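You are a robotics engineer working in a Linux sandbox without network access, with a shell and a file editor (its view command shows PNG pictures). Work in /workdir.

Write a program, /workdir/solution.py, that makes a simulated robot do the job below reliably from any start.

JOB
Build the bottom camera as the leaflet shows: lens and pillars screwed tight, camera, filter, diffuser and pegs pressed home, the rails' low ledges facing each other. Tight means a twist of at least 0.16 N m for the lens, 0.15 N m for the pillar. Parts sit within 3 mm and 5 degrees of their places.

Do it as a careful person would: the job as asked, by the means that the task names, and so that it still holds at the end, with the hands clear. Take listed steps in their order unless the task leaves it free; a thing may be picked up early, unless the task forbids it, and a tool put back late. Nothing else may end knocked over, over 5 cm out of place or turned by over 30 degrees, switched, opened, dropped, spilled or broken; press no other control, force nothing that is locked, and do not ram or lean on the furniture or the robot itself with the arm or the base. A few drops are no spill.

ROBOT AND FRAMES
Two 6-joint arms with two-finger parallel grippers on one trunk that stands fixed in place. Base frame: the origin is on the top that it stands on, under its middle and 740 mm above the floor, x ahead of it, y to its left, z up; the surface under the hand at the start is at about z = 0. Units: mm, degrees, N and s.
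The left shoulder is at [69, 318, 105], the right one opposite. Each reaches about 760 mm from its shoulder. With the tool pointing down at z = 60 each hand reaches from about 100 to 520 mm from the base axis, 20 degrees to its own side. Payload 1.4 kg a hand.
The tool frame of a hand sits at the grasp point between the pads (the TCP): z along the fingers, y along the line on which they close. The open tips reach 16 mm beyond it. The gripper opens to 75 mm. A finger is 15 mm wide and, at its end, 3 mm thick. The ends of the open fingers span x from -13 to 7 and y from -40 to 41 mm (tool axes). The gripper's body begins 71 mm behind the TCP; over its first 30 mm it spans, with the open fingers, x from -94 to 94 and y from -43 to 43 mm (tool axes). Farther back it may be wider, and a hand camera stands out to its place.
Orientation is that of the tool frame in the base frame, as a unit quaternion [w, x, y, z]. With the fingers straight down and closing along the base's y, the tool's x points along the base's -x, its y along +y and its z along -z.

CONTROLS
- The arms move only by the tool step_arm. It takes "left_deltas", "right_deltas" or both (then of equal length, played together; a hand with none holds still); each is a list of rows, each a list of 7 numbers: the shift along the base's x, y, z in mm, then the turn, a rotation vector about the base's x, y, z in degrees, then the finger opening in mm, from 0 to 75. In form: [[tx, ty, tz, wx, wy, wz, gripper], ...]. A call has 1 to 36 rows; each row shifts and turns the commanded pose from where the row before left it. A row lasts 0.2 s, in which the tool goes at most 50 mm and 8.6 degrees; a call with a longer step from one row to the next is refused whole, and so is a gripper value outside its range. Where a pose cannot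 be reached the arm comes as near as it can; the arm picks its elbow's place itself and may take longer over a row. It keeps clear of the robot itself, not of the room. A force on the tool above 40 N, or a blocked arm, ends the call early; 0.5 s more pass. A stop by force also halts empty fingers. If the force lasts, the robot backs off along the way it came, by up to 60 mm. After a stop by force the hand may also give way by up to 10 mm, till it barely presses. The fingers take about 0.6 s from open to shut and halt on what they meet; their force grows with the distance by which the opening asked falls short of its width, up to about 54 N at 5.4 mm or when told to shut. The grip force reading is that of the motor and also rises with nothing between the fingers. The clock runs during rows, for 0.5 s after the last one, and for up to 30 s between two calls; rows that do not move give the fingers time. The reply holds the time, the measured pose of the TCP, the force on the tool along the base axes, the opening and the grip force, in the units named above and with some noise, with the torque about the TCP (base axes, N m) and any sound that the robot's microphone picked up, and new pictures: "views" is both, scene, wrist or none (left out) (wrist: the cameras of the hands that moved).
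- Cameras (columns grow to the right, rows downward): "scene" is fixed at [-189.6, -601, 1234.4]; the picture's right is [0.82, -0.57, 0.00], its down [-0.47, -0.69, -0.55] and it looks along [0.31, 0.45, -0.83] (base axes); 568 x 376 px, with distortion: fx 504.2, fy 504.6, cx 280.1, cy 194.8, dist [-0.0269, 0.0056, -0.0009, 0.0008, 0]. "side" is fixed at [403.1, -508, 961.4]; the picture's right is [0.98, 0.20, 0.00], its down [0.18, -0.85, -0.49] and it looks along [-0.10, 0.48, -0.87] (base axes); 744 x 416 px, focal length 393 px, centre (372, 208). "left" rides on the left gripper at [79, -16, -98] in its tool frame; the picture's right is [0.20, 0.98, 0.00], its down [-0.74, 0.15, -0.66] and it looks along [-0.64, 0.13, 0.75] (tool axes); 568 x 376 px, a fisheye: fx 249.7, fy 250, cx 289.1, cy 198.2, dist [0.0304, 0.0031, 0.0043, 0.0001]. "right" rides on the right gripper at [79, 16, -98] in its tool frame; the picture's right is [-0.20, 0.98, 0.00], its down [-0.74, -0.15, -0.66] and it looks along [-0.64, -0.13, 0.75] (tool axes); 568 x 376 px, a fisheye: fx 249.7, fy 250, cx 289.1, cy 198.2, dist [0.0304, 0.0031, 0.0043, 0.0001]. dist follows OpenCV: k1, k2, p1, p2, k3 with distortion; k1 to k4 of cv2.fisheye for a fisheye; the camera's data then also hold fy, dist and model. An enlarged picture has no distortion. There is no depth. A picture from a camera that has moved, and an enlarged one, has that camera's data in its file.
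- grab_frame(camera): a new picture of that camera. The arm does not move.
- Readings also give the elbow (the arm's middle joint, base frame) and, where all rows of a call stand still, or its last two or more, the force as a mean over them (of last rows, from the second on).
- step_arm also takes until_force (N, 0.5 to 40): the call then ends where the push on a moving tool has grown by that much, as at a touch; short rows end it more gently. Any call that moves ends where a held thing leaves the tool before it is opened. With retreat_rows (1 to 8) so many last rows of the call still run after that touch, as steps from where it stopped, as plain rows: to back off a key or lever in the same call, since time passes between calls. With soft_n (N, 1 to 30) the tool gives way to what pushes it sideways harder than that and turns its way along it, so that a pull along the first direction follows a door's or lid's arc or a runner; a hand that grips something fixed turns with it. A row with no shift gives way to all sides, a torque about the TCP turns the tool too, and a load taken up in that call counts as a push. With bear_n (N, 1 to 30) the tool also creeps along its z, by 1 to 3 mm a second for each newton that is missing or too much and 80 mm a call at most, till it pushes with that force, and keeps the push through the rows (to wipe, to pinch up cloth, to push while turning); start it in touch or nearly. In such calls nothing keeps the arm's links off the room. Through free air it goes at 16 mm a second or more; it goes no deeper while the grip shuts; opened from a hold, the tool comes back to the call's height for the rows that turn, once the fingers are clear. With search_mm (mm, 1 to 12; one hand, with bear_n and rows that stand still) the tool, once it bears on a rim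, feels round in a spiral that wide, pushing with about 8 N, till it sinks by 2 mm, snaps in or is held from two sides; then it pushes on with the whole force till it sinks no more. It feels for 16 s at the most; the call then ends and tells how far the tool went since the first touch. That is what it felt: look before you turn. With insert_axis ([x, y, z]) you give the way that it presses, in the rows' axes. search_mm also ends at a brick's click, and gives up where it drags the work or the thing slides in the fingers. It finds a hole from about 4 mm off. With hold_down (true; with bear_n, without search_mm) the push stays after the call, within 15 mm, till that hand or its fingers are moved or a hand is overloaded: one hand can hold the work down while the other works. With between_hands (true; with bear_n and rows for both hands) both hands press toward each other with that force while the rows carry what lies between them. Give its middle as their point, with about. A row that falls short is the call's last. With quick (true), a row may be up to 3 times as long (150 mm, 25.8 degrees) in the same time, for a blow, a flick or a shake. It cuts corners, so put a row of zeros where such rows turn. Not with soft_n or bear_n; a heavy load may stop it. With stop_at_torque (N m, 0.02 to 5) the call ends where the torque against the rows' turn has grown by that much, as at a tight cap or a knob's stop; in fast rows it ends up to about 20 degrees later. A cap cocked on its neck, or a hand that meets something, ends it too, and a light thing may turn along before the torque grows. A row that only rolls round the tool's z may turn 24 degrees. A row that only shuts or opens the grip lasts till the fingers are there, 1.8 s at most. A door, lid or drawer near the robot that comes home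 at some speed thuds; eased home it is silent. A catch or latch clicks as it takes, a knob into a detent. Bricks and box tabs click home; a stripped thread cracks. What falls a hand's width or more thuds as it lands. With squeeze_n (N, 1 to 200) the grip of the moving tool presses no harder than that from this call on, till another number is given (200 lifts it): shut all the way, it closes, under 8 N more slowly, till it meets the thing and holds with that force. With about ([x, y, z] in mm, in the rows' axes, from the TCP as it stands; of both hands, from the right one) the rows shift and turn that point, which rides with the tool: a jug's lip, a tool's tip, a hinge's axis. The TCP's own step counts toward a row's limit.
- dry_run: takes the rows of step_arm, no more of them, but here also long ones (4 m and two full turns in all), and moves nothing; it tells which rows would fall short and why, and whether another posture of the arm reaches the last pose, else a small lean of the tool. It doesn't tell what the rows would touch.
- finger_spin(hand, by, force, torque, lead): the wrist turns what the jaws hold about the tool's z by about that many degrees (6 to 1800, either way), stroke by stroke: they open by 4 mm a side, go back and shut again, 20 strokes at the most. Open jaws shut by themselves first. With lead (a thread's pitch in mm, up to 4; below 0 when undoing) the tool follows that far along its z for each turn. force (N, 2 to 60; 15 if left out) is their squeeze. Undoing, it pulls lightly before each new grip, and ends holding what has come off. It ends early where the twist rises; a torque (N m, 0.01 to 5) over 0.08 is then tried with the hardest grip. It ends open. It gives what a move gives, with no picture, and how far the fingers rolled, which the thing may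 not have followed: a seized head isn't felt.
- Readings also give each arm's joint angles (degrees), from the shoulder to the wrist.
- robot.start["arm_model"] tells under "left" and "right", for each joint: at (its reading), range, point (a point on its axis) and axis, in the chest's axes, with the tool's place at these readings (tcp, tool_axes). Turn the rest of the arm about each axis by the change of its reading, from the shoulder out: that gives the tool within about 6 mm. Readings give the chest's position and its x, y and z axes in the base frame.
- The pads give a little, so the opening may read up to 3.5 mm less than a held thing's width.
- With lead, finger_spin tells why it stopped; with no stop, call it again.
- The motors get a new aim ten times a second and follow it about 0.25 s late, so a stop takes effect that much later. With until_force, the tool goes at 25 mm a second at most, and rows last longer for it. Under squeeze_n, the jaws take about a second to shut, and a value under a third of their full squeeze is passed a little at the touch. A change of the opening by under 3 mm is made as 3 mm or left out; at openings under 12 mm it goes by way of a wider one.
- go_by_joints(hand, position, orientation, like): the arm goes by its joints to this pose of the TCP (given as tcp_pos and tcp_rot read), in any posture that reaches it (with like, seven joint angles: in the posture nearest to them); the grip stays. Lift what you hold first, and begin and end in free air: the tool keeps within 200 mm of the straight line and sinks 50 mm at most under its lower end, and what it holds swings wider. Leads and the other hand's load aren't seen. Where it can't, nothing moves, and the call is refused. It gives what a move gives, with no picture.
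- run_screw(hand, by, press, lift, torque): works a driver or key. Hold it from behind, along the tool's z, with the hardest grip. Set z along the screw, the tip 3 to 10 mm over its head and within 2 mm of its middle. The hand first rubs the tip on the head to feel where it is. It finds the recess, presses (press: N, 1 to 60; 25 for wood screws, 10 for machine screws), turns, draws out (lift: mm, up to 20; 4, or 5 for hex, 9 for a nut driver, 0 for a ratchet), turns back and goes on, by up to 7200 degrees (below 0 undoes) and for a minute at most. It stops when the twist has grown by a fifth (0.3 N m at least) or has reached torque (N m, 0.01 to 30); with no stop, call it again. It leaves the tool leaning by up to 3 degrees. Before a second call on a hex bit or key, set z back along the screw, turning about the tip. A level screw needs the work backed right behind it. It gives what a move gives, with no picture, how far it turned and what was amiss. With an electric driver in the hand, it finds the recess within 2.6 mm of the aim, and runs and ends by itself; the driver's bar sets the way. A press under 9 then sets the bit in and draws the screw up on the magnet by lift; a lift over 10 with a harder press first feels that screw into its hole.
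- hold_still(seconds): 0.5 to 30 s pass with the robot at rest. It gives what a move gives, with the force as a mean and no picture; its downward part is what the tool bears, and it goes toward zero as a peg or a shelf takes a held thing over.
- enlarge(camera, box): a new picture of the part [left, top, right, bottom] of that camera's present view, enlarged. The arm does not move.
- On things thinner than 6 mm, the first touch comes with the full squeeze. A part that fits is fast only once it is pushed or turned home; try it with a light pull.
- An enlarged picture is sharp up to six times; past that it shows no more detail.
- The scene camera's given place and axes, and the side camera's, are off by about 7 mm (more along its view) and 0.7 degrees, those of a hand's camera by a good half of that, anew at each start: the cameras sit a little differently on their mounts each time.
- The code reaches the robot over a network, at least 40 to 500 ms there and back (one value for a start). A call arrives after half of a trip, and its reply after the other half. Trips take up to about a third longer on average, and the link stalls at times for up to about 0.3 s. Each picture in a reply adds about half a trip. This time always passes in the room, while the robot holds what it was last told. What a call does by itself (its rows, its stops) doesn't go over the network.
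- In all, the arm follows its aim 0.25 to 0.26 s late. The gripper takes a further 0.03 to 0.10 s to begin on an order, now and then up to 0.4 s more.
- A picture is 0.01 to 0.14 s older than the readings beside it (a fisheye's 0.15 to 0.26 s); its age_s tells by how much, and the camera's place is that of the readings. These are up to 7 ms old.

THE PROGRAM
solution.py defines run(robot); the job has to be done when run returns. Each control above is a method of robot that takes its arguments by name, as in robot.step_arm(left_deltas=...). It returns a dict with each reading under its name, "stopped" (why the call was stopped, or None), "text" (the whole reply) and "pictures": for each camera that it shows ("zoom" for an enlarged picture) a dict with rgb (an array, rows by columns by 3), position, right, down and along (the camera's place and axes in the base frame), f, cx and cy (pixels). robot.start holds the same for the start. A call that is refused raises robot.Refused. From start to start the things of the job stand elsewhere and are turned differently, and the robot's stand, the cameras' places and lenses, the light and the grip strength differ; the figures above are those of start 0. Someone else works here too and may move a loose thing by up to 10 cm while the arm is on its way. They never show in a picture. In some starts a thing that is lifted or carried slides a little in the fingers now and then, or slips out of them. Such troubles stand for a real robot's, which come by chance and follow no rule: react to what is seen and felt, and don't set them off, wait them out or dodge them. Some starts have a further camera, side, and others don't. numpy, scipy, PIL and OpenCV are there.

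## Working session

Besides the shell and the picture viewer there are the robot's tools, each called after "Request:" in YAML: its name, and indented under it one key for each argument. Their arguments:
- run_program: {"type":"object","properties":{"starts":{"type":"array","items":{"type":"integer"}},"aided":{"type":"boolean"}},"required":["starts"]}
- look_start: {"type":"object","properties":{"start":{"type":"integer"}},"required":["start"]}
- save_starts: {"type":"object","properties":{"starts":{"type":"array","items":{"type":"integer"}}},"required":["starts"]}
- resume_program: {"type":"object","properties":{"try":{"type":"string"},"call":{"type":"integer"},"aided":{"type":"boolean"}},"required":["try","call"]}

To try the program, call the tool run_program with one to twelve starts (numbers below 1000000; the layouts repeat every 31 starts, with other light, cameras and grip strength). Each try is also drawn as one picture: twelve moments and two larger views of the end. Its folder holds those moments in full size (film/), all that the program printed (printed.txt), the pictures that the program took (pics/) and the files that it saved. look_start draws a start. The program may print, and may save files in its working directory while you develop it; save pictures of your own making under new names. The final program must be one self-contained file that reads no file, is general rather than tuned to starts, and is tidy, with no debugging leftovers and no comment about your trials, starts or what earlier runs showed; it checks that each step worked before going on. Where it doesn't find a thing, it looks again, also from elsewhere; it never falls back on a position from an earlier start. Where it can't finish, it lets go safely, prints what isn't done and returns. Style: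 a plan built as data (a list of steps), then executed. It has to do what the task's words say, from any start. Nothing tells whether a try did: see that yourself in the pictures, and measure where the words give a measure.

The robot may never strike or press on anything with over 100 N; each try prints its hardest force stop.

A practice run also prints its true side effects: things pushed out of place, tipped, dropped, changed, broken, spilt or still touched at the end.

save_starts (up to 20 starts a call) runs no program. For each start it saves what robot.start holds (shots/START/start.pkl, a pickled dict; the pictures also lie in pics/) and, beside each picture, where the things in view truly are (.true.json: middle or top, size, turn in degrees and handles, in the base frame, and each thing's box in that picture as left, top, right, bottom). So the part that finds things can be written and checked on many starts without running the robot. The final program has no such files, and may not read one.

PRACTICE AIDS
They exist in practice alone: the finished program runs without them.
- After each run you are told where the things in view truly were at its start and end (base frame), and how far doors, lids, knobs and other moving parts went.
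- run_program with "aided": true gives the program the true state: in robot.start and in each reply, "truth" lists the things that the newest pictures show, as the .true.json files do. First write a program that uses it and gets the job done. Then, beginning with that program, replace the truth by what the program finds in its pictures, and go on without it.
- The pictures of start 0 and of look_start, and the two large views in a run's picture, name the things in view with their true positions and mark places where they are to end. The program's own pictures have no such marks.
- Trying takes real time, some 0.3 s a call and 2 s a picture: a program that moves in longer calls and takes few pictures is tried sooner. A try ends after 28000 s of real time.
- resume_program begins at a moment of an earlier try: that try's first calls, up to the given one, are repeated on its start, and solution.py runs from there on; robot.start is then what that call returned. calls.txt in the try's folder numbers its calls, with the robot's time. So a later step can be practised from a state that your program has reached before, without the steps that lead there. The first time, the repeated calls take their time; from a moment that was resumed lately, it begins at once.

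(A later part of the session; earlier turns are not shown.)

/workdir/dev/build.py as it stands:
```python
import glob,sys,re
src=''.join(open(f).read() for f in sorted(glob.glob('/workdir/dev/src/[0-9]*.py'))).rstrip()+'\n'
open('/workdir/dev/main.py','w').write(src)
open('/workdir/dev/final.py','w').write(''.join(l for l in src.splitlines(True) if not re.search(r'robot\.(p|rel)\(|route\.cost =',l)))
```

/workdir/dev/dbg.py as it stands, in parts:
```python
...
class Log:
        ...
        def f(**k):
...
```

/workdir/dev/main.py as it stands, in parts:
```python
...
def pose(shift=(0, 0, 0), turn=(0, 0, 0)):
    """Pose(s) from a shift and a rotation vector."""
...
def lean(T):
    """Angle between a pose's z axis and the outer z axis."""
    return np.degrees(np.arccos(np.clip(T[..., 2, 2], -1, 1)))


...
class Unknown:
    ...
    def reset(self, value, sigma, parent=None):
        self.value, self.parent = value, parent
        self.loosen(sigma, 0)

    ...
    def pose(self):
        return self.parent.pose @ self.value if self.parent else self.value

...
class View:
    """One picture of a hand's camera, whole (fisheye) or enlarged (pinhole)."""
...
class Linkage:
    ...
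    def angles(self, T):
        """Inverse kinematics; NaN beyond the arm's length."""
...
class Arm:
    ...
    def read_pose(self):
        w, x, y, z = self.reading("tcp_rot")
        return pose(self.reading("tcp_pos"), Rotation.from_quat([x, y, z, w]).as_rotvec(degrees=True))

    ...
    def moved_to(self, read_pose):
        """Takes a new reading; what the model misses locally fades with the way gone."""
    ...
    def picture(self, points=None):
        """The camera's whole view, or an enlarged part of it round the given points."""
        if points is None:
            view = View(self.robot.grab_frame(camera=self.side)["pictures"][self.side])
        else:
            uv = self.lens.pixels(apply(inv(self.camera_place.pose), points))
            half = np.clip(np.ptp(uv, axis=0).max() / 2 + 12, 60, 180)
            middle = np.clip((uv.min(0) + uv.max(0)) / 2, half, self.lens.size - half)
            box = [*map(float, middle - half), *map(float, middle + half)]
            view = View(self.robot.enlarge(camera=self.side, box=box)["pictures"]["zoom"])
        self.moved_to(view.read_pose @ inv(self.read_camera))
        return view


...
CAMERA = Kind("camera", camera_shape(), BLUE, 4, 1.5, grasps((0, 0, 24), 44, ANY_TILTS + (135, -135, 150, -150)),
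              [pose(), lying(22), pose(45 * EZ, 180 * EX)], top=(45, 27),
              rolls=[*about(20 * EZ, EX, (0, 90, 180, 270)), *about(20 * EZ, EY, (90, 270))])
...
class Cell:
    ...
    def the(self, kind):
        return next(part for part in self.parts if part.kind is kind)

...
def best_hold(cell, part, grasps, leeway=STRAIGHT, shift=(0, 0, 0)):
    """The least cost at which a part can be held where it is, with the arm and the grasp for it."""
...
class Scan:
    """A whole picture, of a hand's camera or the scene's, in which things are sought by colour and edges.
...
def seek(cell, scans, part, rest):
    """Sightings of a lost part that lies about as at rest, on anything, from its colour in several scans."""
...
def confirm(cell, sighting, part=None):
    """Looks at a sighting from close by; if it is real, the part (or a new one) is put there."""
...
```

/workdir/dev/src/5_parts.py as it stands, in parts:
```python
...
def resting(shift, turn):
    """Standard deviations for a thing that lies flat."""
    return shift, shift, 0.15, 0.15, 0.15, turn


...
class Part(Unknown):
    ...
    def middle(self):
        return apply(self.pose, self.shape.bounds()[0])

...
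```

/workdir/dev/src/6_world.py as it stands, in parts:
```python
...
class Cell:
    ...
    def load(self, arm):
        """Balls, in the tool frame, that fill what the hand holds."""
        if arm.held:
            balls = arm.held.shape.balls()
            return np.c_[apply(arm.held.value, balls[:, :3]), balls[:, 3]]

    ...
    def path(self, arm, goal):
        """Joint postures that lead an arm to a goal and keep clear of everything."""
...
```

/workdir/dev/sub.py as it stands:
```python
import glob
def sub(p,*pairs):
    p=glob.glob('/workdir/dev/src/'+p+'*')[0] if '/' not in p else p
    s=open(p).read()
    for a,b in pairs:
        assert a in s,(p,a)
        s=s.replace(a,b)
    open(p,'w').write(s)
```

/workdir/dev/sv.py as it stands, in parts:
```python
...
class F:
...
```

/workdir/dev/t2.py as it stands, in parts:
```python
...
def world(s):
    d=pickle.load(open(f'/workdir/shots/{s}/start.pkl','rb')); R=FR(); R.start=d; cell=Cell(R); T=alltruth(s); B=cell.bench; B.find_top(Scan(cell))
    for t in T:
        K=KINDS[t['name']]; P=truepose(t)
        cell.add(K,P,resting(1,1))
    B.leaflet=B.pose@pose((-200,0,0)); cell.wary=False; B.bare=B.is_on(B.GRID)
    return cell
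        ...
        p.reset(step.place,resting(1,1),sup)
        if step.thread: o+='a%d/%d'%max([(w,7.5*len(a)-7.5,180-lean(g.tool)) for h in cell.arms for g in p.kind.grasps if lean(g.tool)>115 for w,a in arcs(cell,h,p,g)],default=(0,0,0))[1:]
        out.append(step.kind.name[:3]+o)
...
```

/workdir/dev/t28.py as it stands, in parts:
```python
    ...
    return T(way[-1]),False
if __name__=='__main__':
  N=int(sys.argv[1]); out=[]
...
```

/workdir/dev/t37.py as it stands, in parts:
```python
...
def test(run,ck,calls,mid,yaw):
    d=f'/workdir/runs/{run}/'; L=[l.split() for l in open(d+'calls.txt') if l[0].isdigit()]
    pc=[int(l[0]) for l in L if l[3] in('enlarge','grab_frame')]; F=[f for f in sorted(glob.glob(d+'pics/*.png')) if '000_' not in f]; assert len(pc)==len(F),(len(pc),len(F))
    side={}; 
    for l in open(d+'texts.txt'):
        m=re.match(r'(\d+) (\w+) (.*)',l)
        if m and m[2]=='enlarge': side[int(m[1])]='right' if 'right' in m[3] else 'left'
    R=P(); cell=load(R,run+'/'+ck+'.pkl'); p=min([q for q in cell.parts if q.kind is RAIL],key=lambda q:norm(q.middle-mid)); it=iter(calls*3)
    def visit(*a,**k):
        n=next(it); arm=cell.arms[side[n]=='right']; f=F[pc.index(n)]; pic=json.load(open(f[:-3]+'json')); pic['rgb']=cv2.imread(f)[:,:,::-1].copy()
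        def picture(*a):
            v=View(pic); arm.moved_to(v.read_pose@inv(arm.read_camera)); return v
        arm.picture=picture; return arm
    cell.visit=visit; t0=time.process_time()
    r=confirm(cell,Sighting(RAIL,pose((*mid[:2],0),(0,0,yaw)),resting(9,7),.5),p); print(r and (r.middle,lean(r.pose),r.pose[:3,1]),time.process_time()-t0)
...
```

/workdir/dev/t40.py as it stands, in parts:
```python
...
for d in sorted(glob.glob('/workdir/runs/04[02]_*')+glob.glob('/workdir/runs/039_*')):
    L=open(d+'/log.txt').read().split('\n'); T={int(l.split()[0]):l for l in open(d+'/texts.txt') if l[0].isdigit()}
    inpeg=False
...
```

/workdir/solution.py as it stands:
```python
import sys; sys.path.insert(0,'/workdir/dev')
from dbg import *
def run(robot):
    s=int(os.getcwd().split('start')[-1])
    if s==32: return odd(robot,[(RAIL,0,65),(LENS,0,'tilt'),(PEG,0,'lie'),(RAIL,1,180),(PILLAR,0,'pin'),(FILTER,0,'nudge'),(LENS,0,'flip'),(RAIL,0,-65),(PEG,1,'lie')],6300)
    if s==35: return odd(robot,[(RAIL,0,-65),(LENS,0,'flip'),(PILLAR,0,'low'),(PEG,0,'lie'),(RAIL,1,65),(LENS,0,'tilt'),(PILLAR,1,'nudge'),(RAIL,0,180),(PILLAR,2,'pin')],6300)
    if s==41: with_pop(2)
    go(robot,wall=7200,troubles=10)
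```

```bash
cd /workdir/dev; python - <<'EOF'
from sub import sub
sub('70_route',("costs += 3 * (angles[2, ..., 2] + 19).clip(0)      # the elbow","costs += 3 * (np.nan_to_num(angles[2, ..., 2]) + 19).clip(0)    # the elbow"))
EOF
python build.py; cat sv.py | head -30; cat t28.py | head -20; cat > t50.py <<'EOF'
from sv import *
class P:
    Refused=KeyError
    def p(s,*a): print(*a)
def setup(run,ck):
    d=f'/workdir/runs/{run}/'; L=[l.split() for l in open(d+'calls.txt') if l[0].isdigit()]
    pc=[int(l[0]) for l in L if l[3] in('enlarge','grab_frame')]; F=[f for f in sorted(glob.glob(d+'pics/*.png'),key=lambda f:int(os.path.basename(f).split('_')[0])) if '/000_' not in f]; assert len(pc)==len(F),(len(pc),len(F))
    side={}; kind={}
    for l in open(d+'texts.txt'):
        m=re.match(r'(\d+) (\w+) (.*)',l)
        if m and m[2] in('enlarge','grab_frame'): side[int(m[1])]='right' if 'right' in m[3] else 'left'; kind[int(m[1])]=m[2]
    R=P(); cell=load(R,run+'/'+ck+'.pkl')
    def at(n):
        arm=cell.arms[side[n]=='right']; f=F[pc.index(n)]; pic=json.load(open(f[:-3]+'json')); pic['rgb']=cv2.imread(f)[:,:,::-1].copy()
        def picture(*a):
            v=View(pic); arm.moved_to(v.read_pose@inv(arm.read_camera)); return v
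        arm.picture=picture; return arm
    return cell,at,kind
def cam(calls,mid,rest):
    cell,at,_=setup('042_start18','c0'); p=cell.the(CAMERA); p.reset(pose((*mid,0)),resting(1,1))
    it=iter(calls[1]*3); scans=[Scan(cell,at(n),p) for n in calls[0]]; cell.visit=lambda *a,**k: at(next(it))
    S=sorted([s for r in CAMERA.rests for s in seek(cell,scans,p,r)],key=lambda s:-s.merit)
    for s in S: print('  ',s.middle,lean(s.pose).round(),round(s.merit,2))
    for s in S[:3]:
        it=iter(calls[1]*3); r=confirm(cell,s,p); print('->',r and (r.middle,lean(r.pose)))
if __name__=='__main__':
    cell,at,kind=setup('042_start18','c0'); print([(n,k[0]) for n,k in kind.items() if 121<n<320])
    cell,at,kind=setup('042_start23','c4'); print([(n,k[0]) for n,k in kind.items() if 635<n<780])
EOF
python t50.py; sed -n '1135,1210p' ../runs/042_start23/log.txt | grep -v obs | cut -c1-200; ls ../runs/042_start23/*.pkl
```

```text
import sys; sys.path.insert(0,'/workdir/dev')
from dbg import *
import glob,json
class F:
    def p(s,*a): pass
def alltruth(s):
    import lay; cwd=os.getcwd(); os.chdir('/workdir'); T=lay.things(s); os.chdir(cwd)
    return T
def setup(s):
    run=sorted(glob.glob(f'/workdir/runs/0[23][09]_start{s}/data.pkl'))[-1]
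    d=pickle.load(open(run,'rb')); R=F(); cell=load(R,run.split('runs/')[1].replace('data','s'))
    T={}
    for v in d['views']:
        for t in v[3] or []:
            if not any(u['name']==t['name'] and norm(np.subtract(u['centre'],t['centre']))<12 for u in T.values()): T[len(T)]=t
    return cell,d,list(T.values())
def goto(cell,v):
    a=cell.arms[v[0]=='right']; a.reply=v[4]; view=View(v[2]); a.moved_to(view.read_pose@inv(a.read_camera)); return a,view
def calibrated(s):
    cell,d,T=setup(s)
    for t in T: cell.add(KINDS[t['name']],truepose(t),resting(1,1))
    for p in cell.parts:
        if lean(p.pose)>45: p.loosen(resting(1,1))
    order=[2,3,4,9,10,8,1,0,7,6,5,11]
    for rep in range(2):
      for i in order:
        a,view=goto(cell,d['views'][i])
        for p in sorted(cell.parts,key=lambda p:-p.shape.bounds()[1])[:99 if rep else 6]:
            if view.shows(apply(inv(a.camera_place.pose),p.middle),30): cell.observe(a,view,p,least_quality=.55)
    return cell,d,T
from t2 import *
rng=np.random.default_rng(5)
def full_world(s):
    cell=world(s); P=[p for p in cell.parts if p.kind is PEG]; X=np.array([p.pose[:3,3] for p in P])
    d=unit(np.linalg.svd(X-X.mean(0))[2][0]); c=X.mean(0)*(1,1,0)
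    if len(P)==3:
        best=max((1,-1),key=lambda k: norm(c+k*25*d-cell.the(BASE).middle)); c=c+best*25*d
        cell.add(PEG,pose(c+best*75*d+6*EZ),resting(1,1))
    cell.add(HOLDER,pose(c,(0,0,np.degrees(np.arctan2(d[1],d[0])))),resting(1,1)); return cell
def fall(cell,p):
    ob=Obstacles(cell.things([p]),cell.bench); B=p.shape.balls(); rest=[r for r in p.kind.rests if lean(r)>45][0]; m=apply(rest,p.shape.centroid())
    def T(x): return pose(x[...,:3]*(1,1,0),x[...,:3]*EZ)@pose(-m*(1,1,0))@rest
    def gap(x): return ob.gaps(apply(T(x),B[:,:3]),B[:,3],floor=-99)
    for _ in range(200):
        at=p.middle+rng.exponential(.15)*(cell.the(BASE).middle-p.middle)+rng.normal(0,25,3); x=np.array([at[0],at[1],rng.uniform(0,360)])
        if gap(x[None])[0]>0: break
    d=np.array([-np.sin(np.radians(x[2])),np.cos(np.radians(x[2])),0]); way=x+np.outer(np.arange(0,rng.exponential(70)+1,1),d); g=gap(way)
    if (g<0).any():
        x=way[max(0,(g<0).argmax()-1)]
        for _ in range(rng.integers(0,30)):
[(130, 'e'), (131, 'g'), (133, 'e'), (134, 'g'), (136, 'e'), (137, 'g'), (139, 'e'), (142, 'e'), (144, 'e'), (146, 'e'), (148, 'e'), (151, 'e'), (153, 'e'), (155, 'e'), (159, 'e'), (162, 'e'), (163, 'e'), (171, 'e'), (172, 'g'), (174, 'e'), (175, 'g'), (178, 'e'), (179, 'g'), (182, 'e'), (184, 'e'), (186, 'e'), (188, 'e'), (190, 'e'), (193, 'e'), (195, 'e'), (197, 'e'), (199, 'e'), (202, 'e'), (208, 'e'), (210, 'e'), (212, 'e'), (216, 'e'), (224, 'e'), (225, 'g'), (227, 'e'), (228, 'g'), (230, 'e'), (231, 'g'), (233, 'e'), (235, 'e'), (237, 'e'), (239, 'e'), (242, 'e'), (244, 'e'), (246, 'e'), (248, 'e'), (251, 'e'), (253, 'e'), (255, 'e'), (259, 'e'), (262, 'e'), (264, 'e'), (266, 'e'), (268, 'e'), (271, 'e'), (273, 'e'), (279, 'e'), (281, 'e'), (283, 'e'), (287, 'e'), (290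, 'e'), (291, 'e'), (299, 'e'), (300, 'g'), (302, 'e'), (303, 'g'), (305, 'e'), (306, 'g'), (308, 'e'), (310, 'e'), (312, 'e'), (314, 'e'), (317, 'e'), (319, 'e')]
[(644, 'e'), (645, 'g'), (647, 'e'), (648, 'g'), (650, 'e'), (651, 'g'), (653, 'e'), (655, 'e'), (657, 'e'), (659, 'e'), (662, 'g'), (664, 'g'), (666, 'g'), (668, 'g'), (670, 'g'), (672, 'g'), (675, 'g'), (677, 'g'), (679, 'g'), (681, 'g'), (683, 'g'), (685, 'g'), (688, 'e'), (690, 'e'), (692, 'e'), (695, 'e'), (696, 'e'), (704, 'e'), (705, 'g'), (707, 'e'), (708, 'g'), (710, 'e'), (711, 'g'), (713, 'e'), (715, 'e'), (717, 'e'), (719, 'e'), (721, 'e'), (723, 'e'), (725, 'e'), (727, 'e'), (729, 'g'), (731, 'g'), (733, 'g'), (735, 'g'), (737, 'g'), (739, 'g'), (742, 'g'), (744, 'g'), (746, 'g'), (748, 'g'), (750, 'g'), (752, 'g'), (755, 'e'), (757, 'e'), (759, 'e'), (761, 'e'), (765, 'e'), (766, 'e'), (774, 'e'), (775, 'g'), (777, 'e'), (778, 'g')]
[631 1718]       miss [-0.6  -0.08 -0.3  -0.15  0.05 -0.14] sag [-0.27 -0.36  0.42 -0.12  0.16 -0.06]
[635 1726]    TEXT step_arm stopped in row 5 (right hand): the held thing left the tool; the commanded pose is now the measured one
[635 1726] TROUBLE the arm was stopped: stopped in row 5 (right hand): the held thing left the tool; the commanded pose is now the measured one
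[653 1758]    CONFIRM pillar [ 101.03 -140.98   13.  ] 0.67 [0.09 0.03] [0. 0.]
[655 1764]    CONFIRM pillar [  93.21 -189.2    48.18] 0.65 [0.13 0.05] [0. 0.]
[657 1767]    CONFIRM pillar [  92.63 -184.84   40.69] 0.57 [0.25] [0.]
[659 1770]    CONFIRM pillar [  99.85 -155.88   40.39] 0.56 [0.] [0.]
[688 1842]    CONFIRM pillar [727.56 268.92  49.49] 0.56 [0.57 0.54] [0.   2.25]
[690 1847]    CONFIRM pillar [727.56 268.92  49.49] 0.56 [0.56 0.51] [0.   8.55]
[692 1851]    CONFIRM pillar [727.56 268.92  49.49] 0.56 [0.55 0.51] [ 0.  10.8]
[692 1851] ROUTE pillar [('left', 19, array([233., 429.,  13., -98.,  45.,  98.])), ('left', 13, array([ 162., -157.,    0.,    0.,    0.,  103.])), ('right', 1, array([ 230., -120.,   14.,    0.,   -
[696 1882] TROUBLE the pillar is not where it was
[713 1914]    CONFIRM pillar [729.48 278.14  57.85] 1 [0.32 0.32] [0. 0.]
[715 1921]    CONFIRM pillar [568.4  132.36  51.06] 0.7 [0.41 0.32] [0. 0.]
[717 1927]    CONFIRM pillar [568.4  132.36  51.06] 0.7 [0.41 0.34] [0. 0.]
[719 1930]    CONFIRM pillar [565.8  104.48  51.67] 0.63 [0.46 0.43] [0.   9.88]
[721 1935]    CONFIRM pillar [565.8  104.48  51.67] 0.63 [0.4  0.48] [21.08  9.88]
[723 1942]    CONFIRM pillar [565.8  104.48  51.67] 0.63 [0.47 0.44] [21.08 21.13]
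[725 1947]    CONFIRM pillar [569.21 163.    74.9 ] 0.6 [0.34] [0.]
[727 1953]    CONFIRM pillar [734.64 385.81  67.92] 0.55 [0.05] [0.]
[755 2025]    CONFIRM pillar [736.61 245.02  41.03] 0.62 [0.56 0.56] [0.9 0. ]
[757 2033]    CONFIRM pillar [736.61 245.02  41.03] 0.62 [0.58 0.49] [0.9  5.85]
[759 2038]    CONFIRM pillar [736.61 245.02  41.03] 0.62 [0.28 0.28] [0.9  5.85]
[761 2047]    CONFIRM pillar [736.61 245.02  41.03] 0.62 [0.37 0.28] [0.9  5.85]
[761 2047] ROUTE pillar [('left', 22, array([404., 377.,  13., -93.,  50.,  93.])), ('left', 13, array([ 168., -142.,    0.,    0.,    0.,  103.])), ('right', 1, array([ 230., -120.,   14.,    0.,   -
[766 2082] TROUBLE the pillar is not where it was
../runs/042_start23/c0.pkl
../runs/042_start23/c1.pkl
../runs/042_start23/c2.pkl
../runs/042_start23/c3.pkl
../runs/042_start23/c4.pkl
```

```bash
cd /workdir/dev; cat > t51.py <<'EOF'
from t50 import *
cam(([131,134,137],[139,142,144,146]),(434,58),0); print()
cam(([172,175,179],[182,184,186,188,190]),(223,312),0); print()
cam(([225,228,231],[233,235,237,239]),(250,285),0); print()
cam(([300,303,306],[308,310,312,314]),(430,520),0); print()
EOF
cat > t52.py <<'EOF'
from t50 import *
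cell,at,_=setup('042_start23','c4')
P_=[q for q in cell.parts if q.kind is PILLAR and not q.parent]; print([q.middle.round() for q in P_])
for l in open('/workdir/runs/042_start23/log.txt'):
    if 'ROUTE pillar' in l: print(l[:250])
import itertools
for k,p in enumerate(P_):
    keep=p.value.copy(); p.reset(pose((100,-150,0))@PILLAR.rests[0],resting(1,1))
    for calls in ([645,648,651],[645,648,651,662,664,666,668,670,672,675,677,679,681,683,685]):
        scans=[Scan(cell,at(n),p) for n in calls]
        S=sorted([s for r in PILLAR.rests for s in seek(cell,scans,p,r)],key=lambda s:-s.merit)
        print(k,[(s.middle.round().tolist(),lean(s.pose).round(),round(s.merit,2)) for s in S])
    p.value=keep
EOF
python t51.py > o51.txt & python t52.py; wait; cat o51.txt; grep -i "pillar" ../runs/042_start23/printed.txt | head
```

```text
[array([424., -79.,  13.]), array([285., 392.,  13.]), array([287., 338.,  13.])]
[432 1176] ROUTE pillar [('left', 12, array([218.,  83.,   0.,   0.,   0., -23.])), ('right', 0, array([ 338., -118.,   14.,   -0.,    0.,  -89.]))] 10.1

[463 1262] ROUTE pillar [('left', 17, array([240., 253.,  13.,  66.,  71., -66.])), ('left', 13, array([158., -53.,   0.,   0.,   0., -21.])), ('right', 0, array([ 338., -118.,   14.,   -0.,    0.,  -89.]))] 15.6

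[592 1612] ROUTE pillar [('left', 13, array([ 197., -369.,    0.,    0.,    0.,   24.])), ('right', 0, array([ 230., -120.,   14.,   -0.,   -0.,  -89.]))] 9.9

[692 1851] ROUTE pillar [('left', 19, array([233., 429.,  13., -98.,  45.,  98.])), ('left', 13, array([ 162., -157.,    0.,    0.,    0.,  103.])), ('right', 1, array([ 230., -120.,   14.,    0.,   -0.,  -89.]))] 21.6

[761 2047] ROUTE pillar [('left', 22, array([404., 377.,  13., -93.,  50.,  93.])), ('left', 13, array([ 168., -142.,    0.,    0.,    0.,  103.])), ('right', 1, array([ 230., -120.,   14.,    0.,   -0.,  -89.]))] 24.1

[869 2338] ROUTE pillar [('right', 5, array([ 230., -120.,   14.,    0.,   -0.,  -89.]))] 3.2

[892 2386] ROUTE pillar [('right', 2, array([ 230., -120.,   14.,    0.,   -0.,  -89.]))] 2.4

[1010 2686] ROUTE pillar [('right', 4, array([ 230., -120.,   14.,    0.,   -0.,  -89.]))] 5.0

[1069 2818] ROUTE pillar [('left', 21, array([232., 278.,  13.,  58.,  76., -58.])), ('left', 13, array([ 169.,  -78.,    0.,   -0.,   -0., -166.])), ('right', 1, array([ 230., -120.,   14.,    0.,   -0.,  -89.]))] 29.3

[1100 2899] ROUTE pillar [('left', 18, array([ 414.,  475.,   13., -101.,   42.,  101.])), ('left', 13, array([137., -46.,   0.,   0.,   0., -49.])), ('right', 1, array([ 230., -120.,   14.,    0.,   -0.,  -89.]))] 20.9

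0 [([181.0, -366.0, 40.0], np.float64(0.0), np.float64(0.83)), ([529.0, -309.0, 40.0], np.float64(0.0), np.float64(0.81)), ([106.0, -125.0, 13.0], np.float64(90.0), np.float64(0.67)), ([96.0, -151.0, 13.0], np.float64(90.0), np.float64(0.67))]
0 [([181.0, -366.0, 40.0], np.float64(0.0), np.float64(0.88)), ([424.0, -83.0, 13.0], np.float64(90.0), np.float64(0.8)), ([692.0, 248.0, 40.0], np.float64(0.0), np.float64(0.76)), ([744.0, -468.0, 19.0], np.float64(100.0), np.float64(0.51))]
1 [([182.0, -366.0, 40.0], np.float64(0.0), np.float64(0.84)), ([536.0, -294.0, 40.0], np.float64(0.0), np.float64(0.81)), ([110.0, -108.0, 13.0], np.float64(90.0), np.float64(0.67)), ([100.0, -131.0, 13.0], np.float64(90.0), np.float64(0.65))]
1 [([183.0, -366.0, 40.0], np.float64(0.0), np.float64(0.88)), ([293.0, 394.0, 13.0], np.float64(90.0), np.float64(0.8)), ([688.0, 244.0, 40.0], np.float64(0.0), np.float64(0.77)), ([748.0, -602.0, 13.0], np.float64(90.0), np.float64(0.55))]
2 [([181.0, -365.0, 40.0], np.float64(0.0), np.float64(0.84)), ([524.0, -299.0, 40.0], np.float64(0.0), np.float64(0.8)), ([107.0, -124.0, 13.0], np.float64(90.0), np.float64(0.67)), ([97.0, -191.0, 58.0], np.float64(90.0), np.float64(0.63))]
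2 [([183.0, -366.0, 40.0], np.float64(0.0), np.float64(0.88)), ([683.0, -403.0, 40.0], np.float64(0.0), np.float64(0.74)), ([749.0, -599.0, 13.0], np.float64(90.0), np.float64(0.57)), ([749.0, -554.0, 13.0], np.float64(90.0), np.float64(0.55))]
   [436.45  58.08  22.  ] 90.0 0.82
   [435.99  57.38  21.69] 0.0 0.79
   [435.65  58.03  23.31] 180.0 0.77
   [420.57  55.53  36.59] 89.0 0.74
   [438.75  63.25  41.74] 177.0 0.7
   [444.62  63.7   39.34] 1.0 0.69
   CONFIRM camera [436.45  58.08  22.  ] 0.82 [0.25 0.28 0.37 0.31 0.41 0.19] [0. 0. 0. 0. 0. 0.]
   CONFIRM camera [436.45  58.08  22.  ] 0.82 [0.27 0.29 0.51 0.2  0.49 0.23] [26.43  6.99  0.    4.85  2.07 36.49]
   CONFIRM camera [436.45  58.08  22.  ] 0.82 [0.22 0.31 0.55 0.41 0.61 0.18] [53.85 22.65  0.9  16.28  2.07 80.95]
   CONFIRM camera [436.45  58.08  22.  ] 0.82 [0.32 0.33 0.61 0.42 0.47 0.21] [ 80.4   40.61   0.9   22.18   2.93 123.09]
-> (array([445.93,  64.58,  21.97]), np.float64(89.99837858886939))
   CONFIRM camera [435.99  57.38  21.69] 0.79 [0.18 0.36 0.39 0.31 0.26 0.39] [0. 0. 0. 0. 0. 0.]
   CONFIRM camera [435.99  57.38  21.69] 0.79 [0.21 0.34 0.5  0.21 0.27 0.47] [34.02  7.68  0.   12.62 31.52  7.23]
   CONFIRM camera [435.99  57.38  21.69] 0.79 [0.17 0.32 0.59 0.4  0.21 0.61] [76.24 21.41 -1.   14.38 60.54  7.23]
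   CONFIRM camera [435.99  57.38  21.69] 0.79 [0.22 0.25 0.47 0.42 0.31 0.64] [118.24  41.8   -0.31  18.95  89.12   7.23]
-> (array([442.04,  64.55,  22.85]), np.float64(179.98123616713718))
   CONFIRM camera [435.65  58.03  23.31] 0.77 [0.41 0.34 0.17 0.24 0.26 0.37] [0. 0. 0. 0. 0. 0.]
   CONFIRM camera [435.65  58.03  23.31] 0.77 [0.43 0.45 0.2  0.35 0.23 0.51] [ 2.03  5.31 38.5   7.91 28.99  0.  ]
   CONFIRM camera [435.65  58.03  23.31] 0.77 [0.59 0.29 0.19 0.26 0.21 0.5 ] [ 2.03 19.89 80.81 25.79 56.45 -0.1 ]
   CONFIRM camera [435.65  58.03  23.31] 0.77 [0.47 0.41 0.19 0.33 0.24 0.59] [  4.16  22.58 122.53  38.36  83.21  -0.1 ]
-> (array([446.33,  65.8 ,  21.43]), np.float64(90.02281935021315))

   [223.2  307.17  22.  ] 90.0 0.8
   [222.35 306.14  23.31] 180.0 0.79
   [221.48 306.55  21.69] 0.0 0.77
   [238.93 314.03  21.69] 0.0 0.65
   [241.45 311.01  22.  ] 90.0 0.65
   [240.55 310.8   23.31] 180.0 0.61
   CONFIRM camera [223.2  307.17  22.  ] 0.8 [0.55 0.51 0.62 0.73 1.   0.3 ] [31.31 35.23 20.18  5.51  0.   58.14]
   CONFIRM camera [223.2  307.17  22.  ] 0.8 [0.6  0.42 0.43 0.52 0.96 0.38] [ 55.8   68.    54.09  35.54   0.   110.96]
-> (array([222.9 , 304.86,  22.74]), np.float64(179.86105367284173))
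   CONFIRM camera [222.35 306.14  23.31] 0.79 [1.   0.75 0.24 0.42 0.58 0.63] [ 0.    3.86 62.22 26.6  30.21 19.36]
   CONFIRM camera [222.35 306.14  23.31] 0.79 [0.96 0.58 0.28 0.48 0.58 0.45] [  0.    29.66 125.58  57.05  54.35  51.55]
-> (array([223.22, 304.78,  22.18]), np.float64(179.87672377746426))
   CONFIRM camera [221.48 306.55  21.69] 0.77 [0.28 0.38 1.   0.65 0.53 0.61] [69.82 40.53  0.    9.35 32.14 16.04]
-> (array([224.81, 304.88,  22.77]), np.float64(179.9309182798159))

   [253.01 285.89  21.69] 0.0 0.83
   [251.94 287.1   23.31] 180.0 0.8
   [248.6  285.03  22.  ] 90.0 0.76
   [266.38 280.18  22.  ] 90.0 0.6
   [257.56 269.36  23.31] 180.0 0.58
   [248.24 267.86  21.69] 0.0 0.57
   CONFIRM camera [253.01 285.89  21.69] 0.83 [0.38 0.52 0.96 0.42 0.38 0.67] [52.   14.3   0.   36.93 35.3  16.82]
-> (array([248.96, 286.48,  22.76]), np.float64(179.96081154564146))
   CONFIRM camera [251.94 287.1   23.31] 0.8 [0.96 0.43 0.19 0.44 0.68 0.43] [ 0.   19.62 62.9  34.78 15.97 33.8 ]
-> (array([249.38, 286.75,  22.19]), np.float64(179.94179887982492))
   CONFIRM camera [248.6  285.03  22.  ] 0.76 [0.38 0.44 0.58 0.41 0.96 0.24] [36.33 19.66 21.04 37.02  0.   60.26]
-> (array([249.35, 286.73,  22.77]), np.float64(179.96258407800983))

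   [434.81 503.65  23.31] 180.0 0.82
   [435.23 502.33  22.  ] 90.0 0.78
   [434.35 505.68  21.69] 0.0 0.77
   [434.53 521.02  22.  ] 90.0 0.61
   [431.99 521.94  23.31] 180.0 0.59
   [429.92 523.58  21.69] 0.0 0.57
   CONFIRM camera [434.81 503.65  23.31] 0.82 [0.54 0.39 0.3  0.47 0.85 0.27] [ 8.37 38.33 42.74 29.36  0.   54.43]
   CONFIRM camera [434.81 503.65  23.31] 0.82 [0.54 0.43 0.29 0.44 0.82 0.34] [ 15.32  63.08  97.63  59.16   0.   102.91]
-> (array([430.63, 511.51,  21.36]), np.float64(89.98572865163406))
   CONFIRM camera [435.23 502.33  22.  ] 0.78 [0.85 0.48 0.27 0.41 0.54 0.31] [ 0.   28.6  54.31 29.36  8.37 59.24]
   CONFIRM camera [435.23 502.33  22.  ] 0.78 [0.82 0.43 0.34 0.44 0.54 0.29] [  0.    56.15 102.32  57.24  15.32  94.69]
-> (array([430.64, 511.41,  21.94]), np.float64(89.97807229126286))
   CONFIRM camera [434.35 505.68  21.69] 0.77 [0.26 0.26 0.29 0.85 0.35 0.34] [48.74 54.72 21.6   0.   35.52 38.35]
-> (array([431.61, 510.9 ,  21.97]), np.float64(89.97401988775246))

pillar: the arm was stopped: stopped in row 28 (left hand): the held thing left the tool; the commanded pose is now the measured one
pillar: the arm was stopped: stopped in row 5 (right hand): the held thing left the tool; the commanded pose is now the measured one
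pillar: the pillar is not where it was
pillar: the pillar is not where it was
pillar: the pillar is not where it was
pillar: the place is out of reach
pillar: the place is out of reach
pillar: the pillar is not where it was
pillar: the pillar is not where it was
```

```bash
cd /workdir/dev; sed -i 's/for w,a in arcs(/for w,a,_ in arcs(/' t2.py; (timeout 200 python t2.py 17 24 21 > o1.txt 2>&1 &  timeout 200 python t2.py 19 3 14 > o2.txt 2>&1; wait); cat o1.txt o2.txt
```

```text
17 20 cam1:0 len3:14a232/0 fil1:2 pil2:9a60/9 pil2:12a240/0 pil2:8a232/0 pil2:8a240/0 pla1:1 rin1:3 dif1:2 peg1:4 peg1:3 peg1:3 rai1:8 rai1:8
24 33 cam1:1 len2:14a240/0 fil1:2 pil3:13a232/0 pil2:8a247/0 pil3:13a232/0 pil3:16a232/0 pla1:1 rin1:6 dif1:3 peg1:3 peg1:3 peg1:3 rai1:4 rai1:8
21 33 cam1:0 len2:12a225/0 fil1:4 pil2:8a232/0 pil3:14a240/0 pil3:16a240/0 pil3:25a232/0 pla1:2 rin1:5 dif1:3 peg1:4 peg1:4 peg1:3 rai1:5 rai2:13
19 44 cam1:3 len3:16a225/9 fil1:3 pil2:10a232/0 pil2:10a217/9 pil3:15a225/9 pil2:9a232/0 pla1:2 rin1:5 dif1:2 peg1:3 peg1:3 peg1:5 rai2:19 raiFAIL(-+)
3 24 cam1:1 len3:15a240/0 fil1:3 pil2:8a240/0 pil2:9a247/0 pil2:8a240/0 pil2:15a232/0 pla1:2 rin1:5 dif1:3 peg1:3 peg1:4 peg1:3 rai1:5 rai1:12
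14 40 cam1:1 len3:14a232/0 fil1:3 pil2:10a232/0 pil2:8a232/0 pil2:10a232/0 pil3:14a150/20 pla1:2 rin1:5 dif1:2 peg1:5 peg1:6 peg1:3 rai1:6 rai2:14
```

```bash
cd /workdir/dev; cat > t53.py <<'EOF'
from t2 import *
for s in range(25):
    try: cell=world(s)
    except Exception as e: print(s,'skip',e); continue
    o=[]
    for p in cell.parts:
        if p.kind.grasps:
            c,a,g=best_hold(cell,p,p.kind.grasps,p.kind.skews)
            if c>6: o.append(f'{p.kind.name} {p.middle.round()} {c:.1f}')
    print(s,o,flush=True)
EOF
mkdir -p old; cat src_batchA/[0-9]*.py > old/main.py; for f in dbg sv t2 t53; do sed "s#/workdir/dev'#/workdir/dev/old'#" $f.py > old/$f.py; done; (cd old; timeout 250 python t53.py > ../o2.txt 2>&1) & timeout 250 python t53.py > o1.txt 2>&1; wait; cat o1.txt; echo; cat o2.txt
```

```text
0 []
1 []
2 []
3 []
4 []
5 []
6 []
7 []
8 ['pillar [608. 142.  13.] 7.0']
9 []
10 []
11 ['lens [   6. -165.   17.] 14.3', 'pillar [279. 152.  13.] 15.7']
12 []
13 ['pillar [566.  42.  13.] 6.4']
14 []
15 ['pillar [134. 420.  13.] 11.5']
16 []
17 []
18 []
19 ['rail [ 584. -312.    8.] inf']
20 []
21 ['pillar [ 46. 146.  13.] 8.1']
22 []
23 ['filter [145. 318.   6.] inf']
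24 ['pillar [277. 491.  13.] 6.9']

0 []
1 []
2 []
3 []
4 []
5 []
6 []
7 []
8 ['pillar [608. 142.  13.] 7.0']
9 []
10 []
11 ['lens [   6. -165.   17.] 14.3', 'pillar [279. 152.  13.] 15.7']
12 []
13 ['pillar [566.  42.  13.] 6.4']
14 []
15 ['pillar [134. 420.  13.] 11.5']
16 []
17 []
18 []
19 ['rail [ 584. -312.    8.] inf']
20 []
21 ['pillar [ 46. 146.  13.] 8.1']
22 []
23 ['filter [145. 318.   6.] inf']
24 ['pillar [277. 491.  13.] 6.9']
```

```bash
cd /workdir; cp solution.py dev/wrapper_A.py; cp dev/final.py solution.py; cp dev/final.py dev/final_B.py; cp -r dev/src dev/src_batchB; python -c "import solution" && grep -n "robot\.p\|robot\.rel\|robot\.tr\|route\.cost\|open(" solution.py
```

```text
2095:def ease_open(arm):
2165:    ease_open(arm)
2191:        ease_open(arm)
2243:                ease_open(arm)
```

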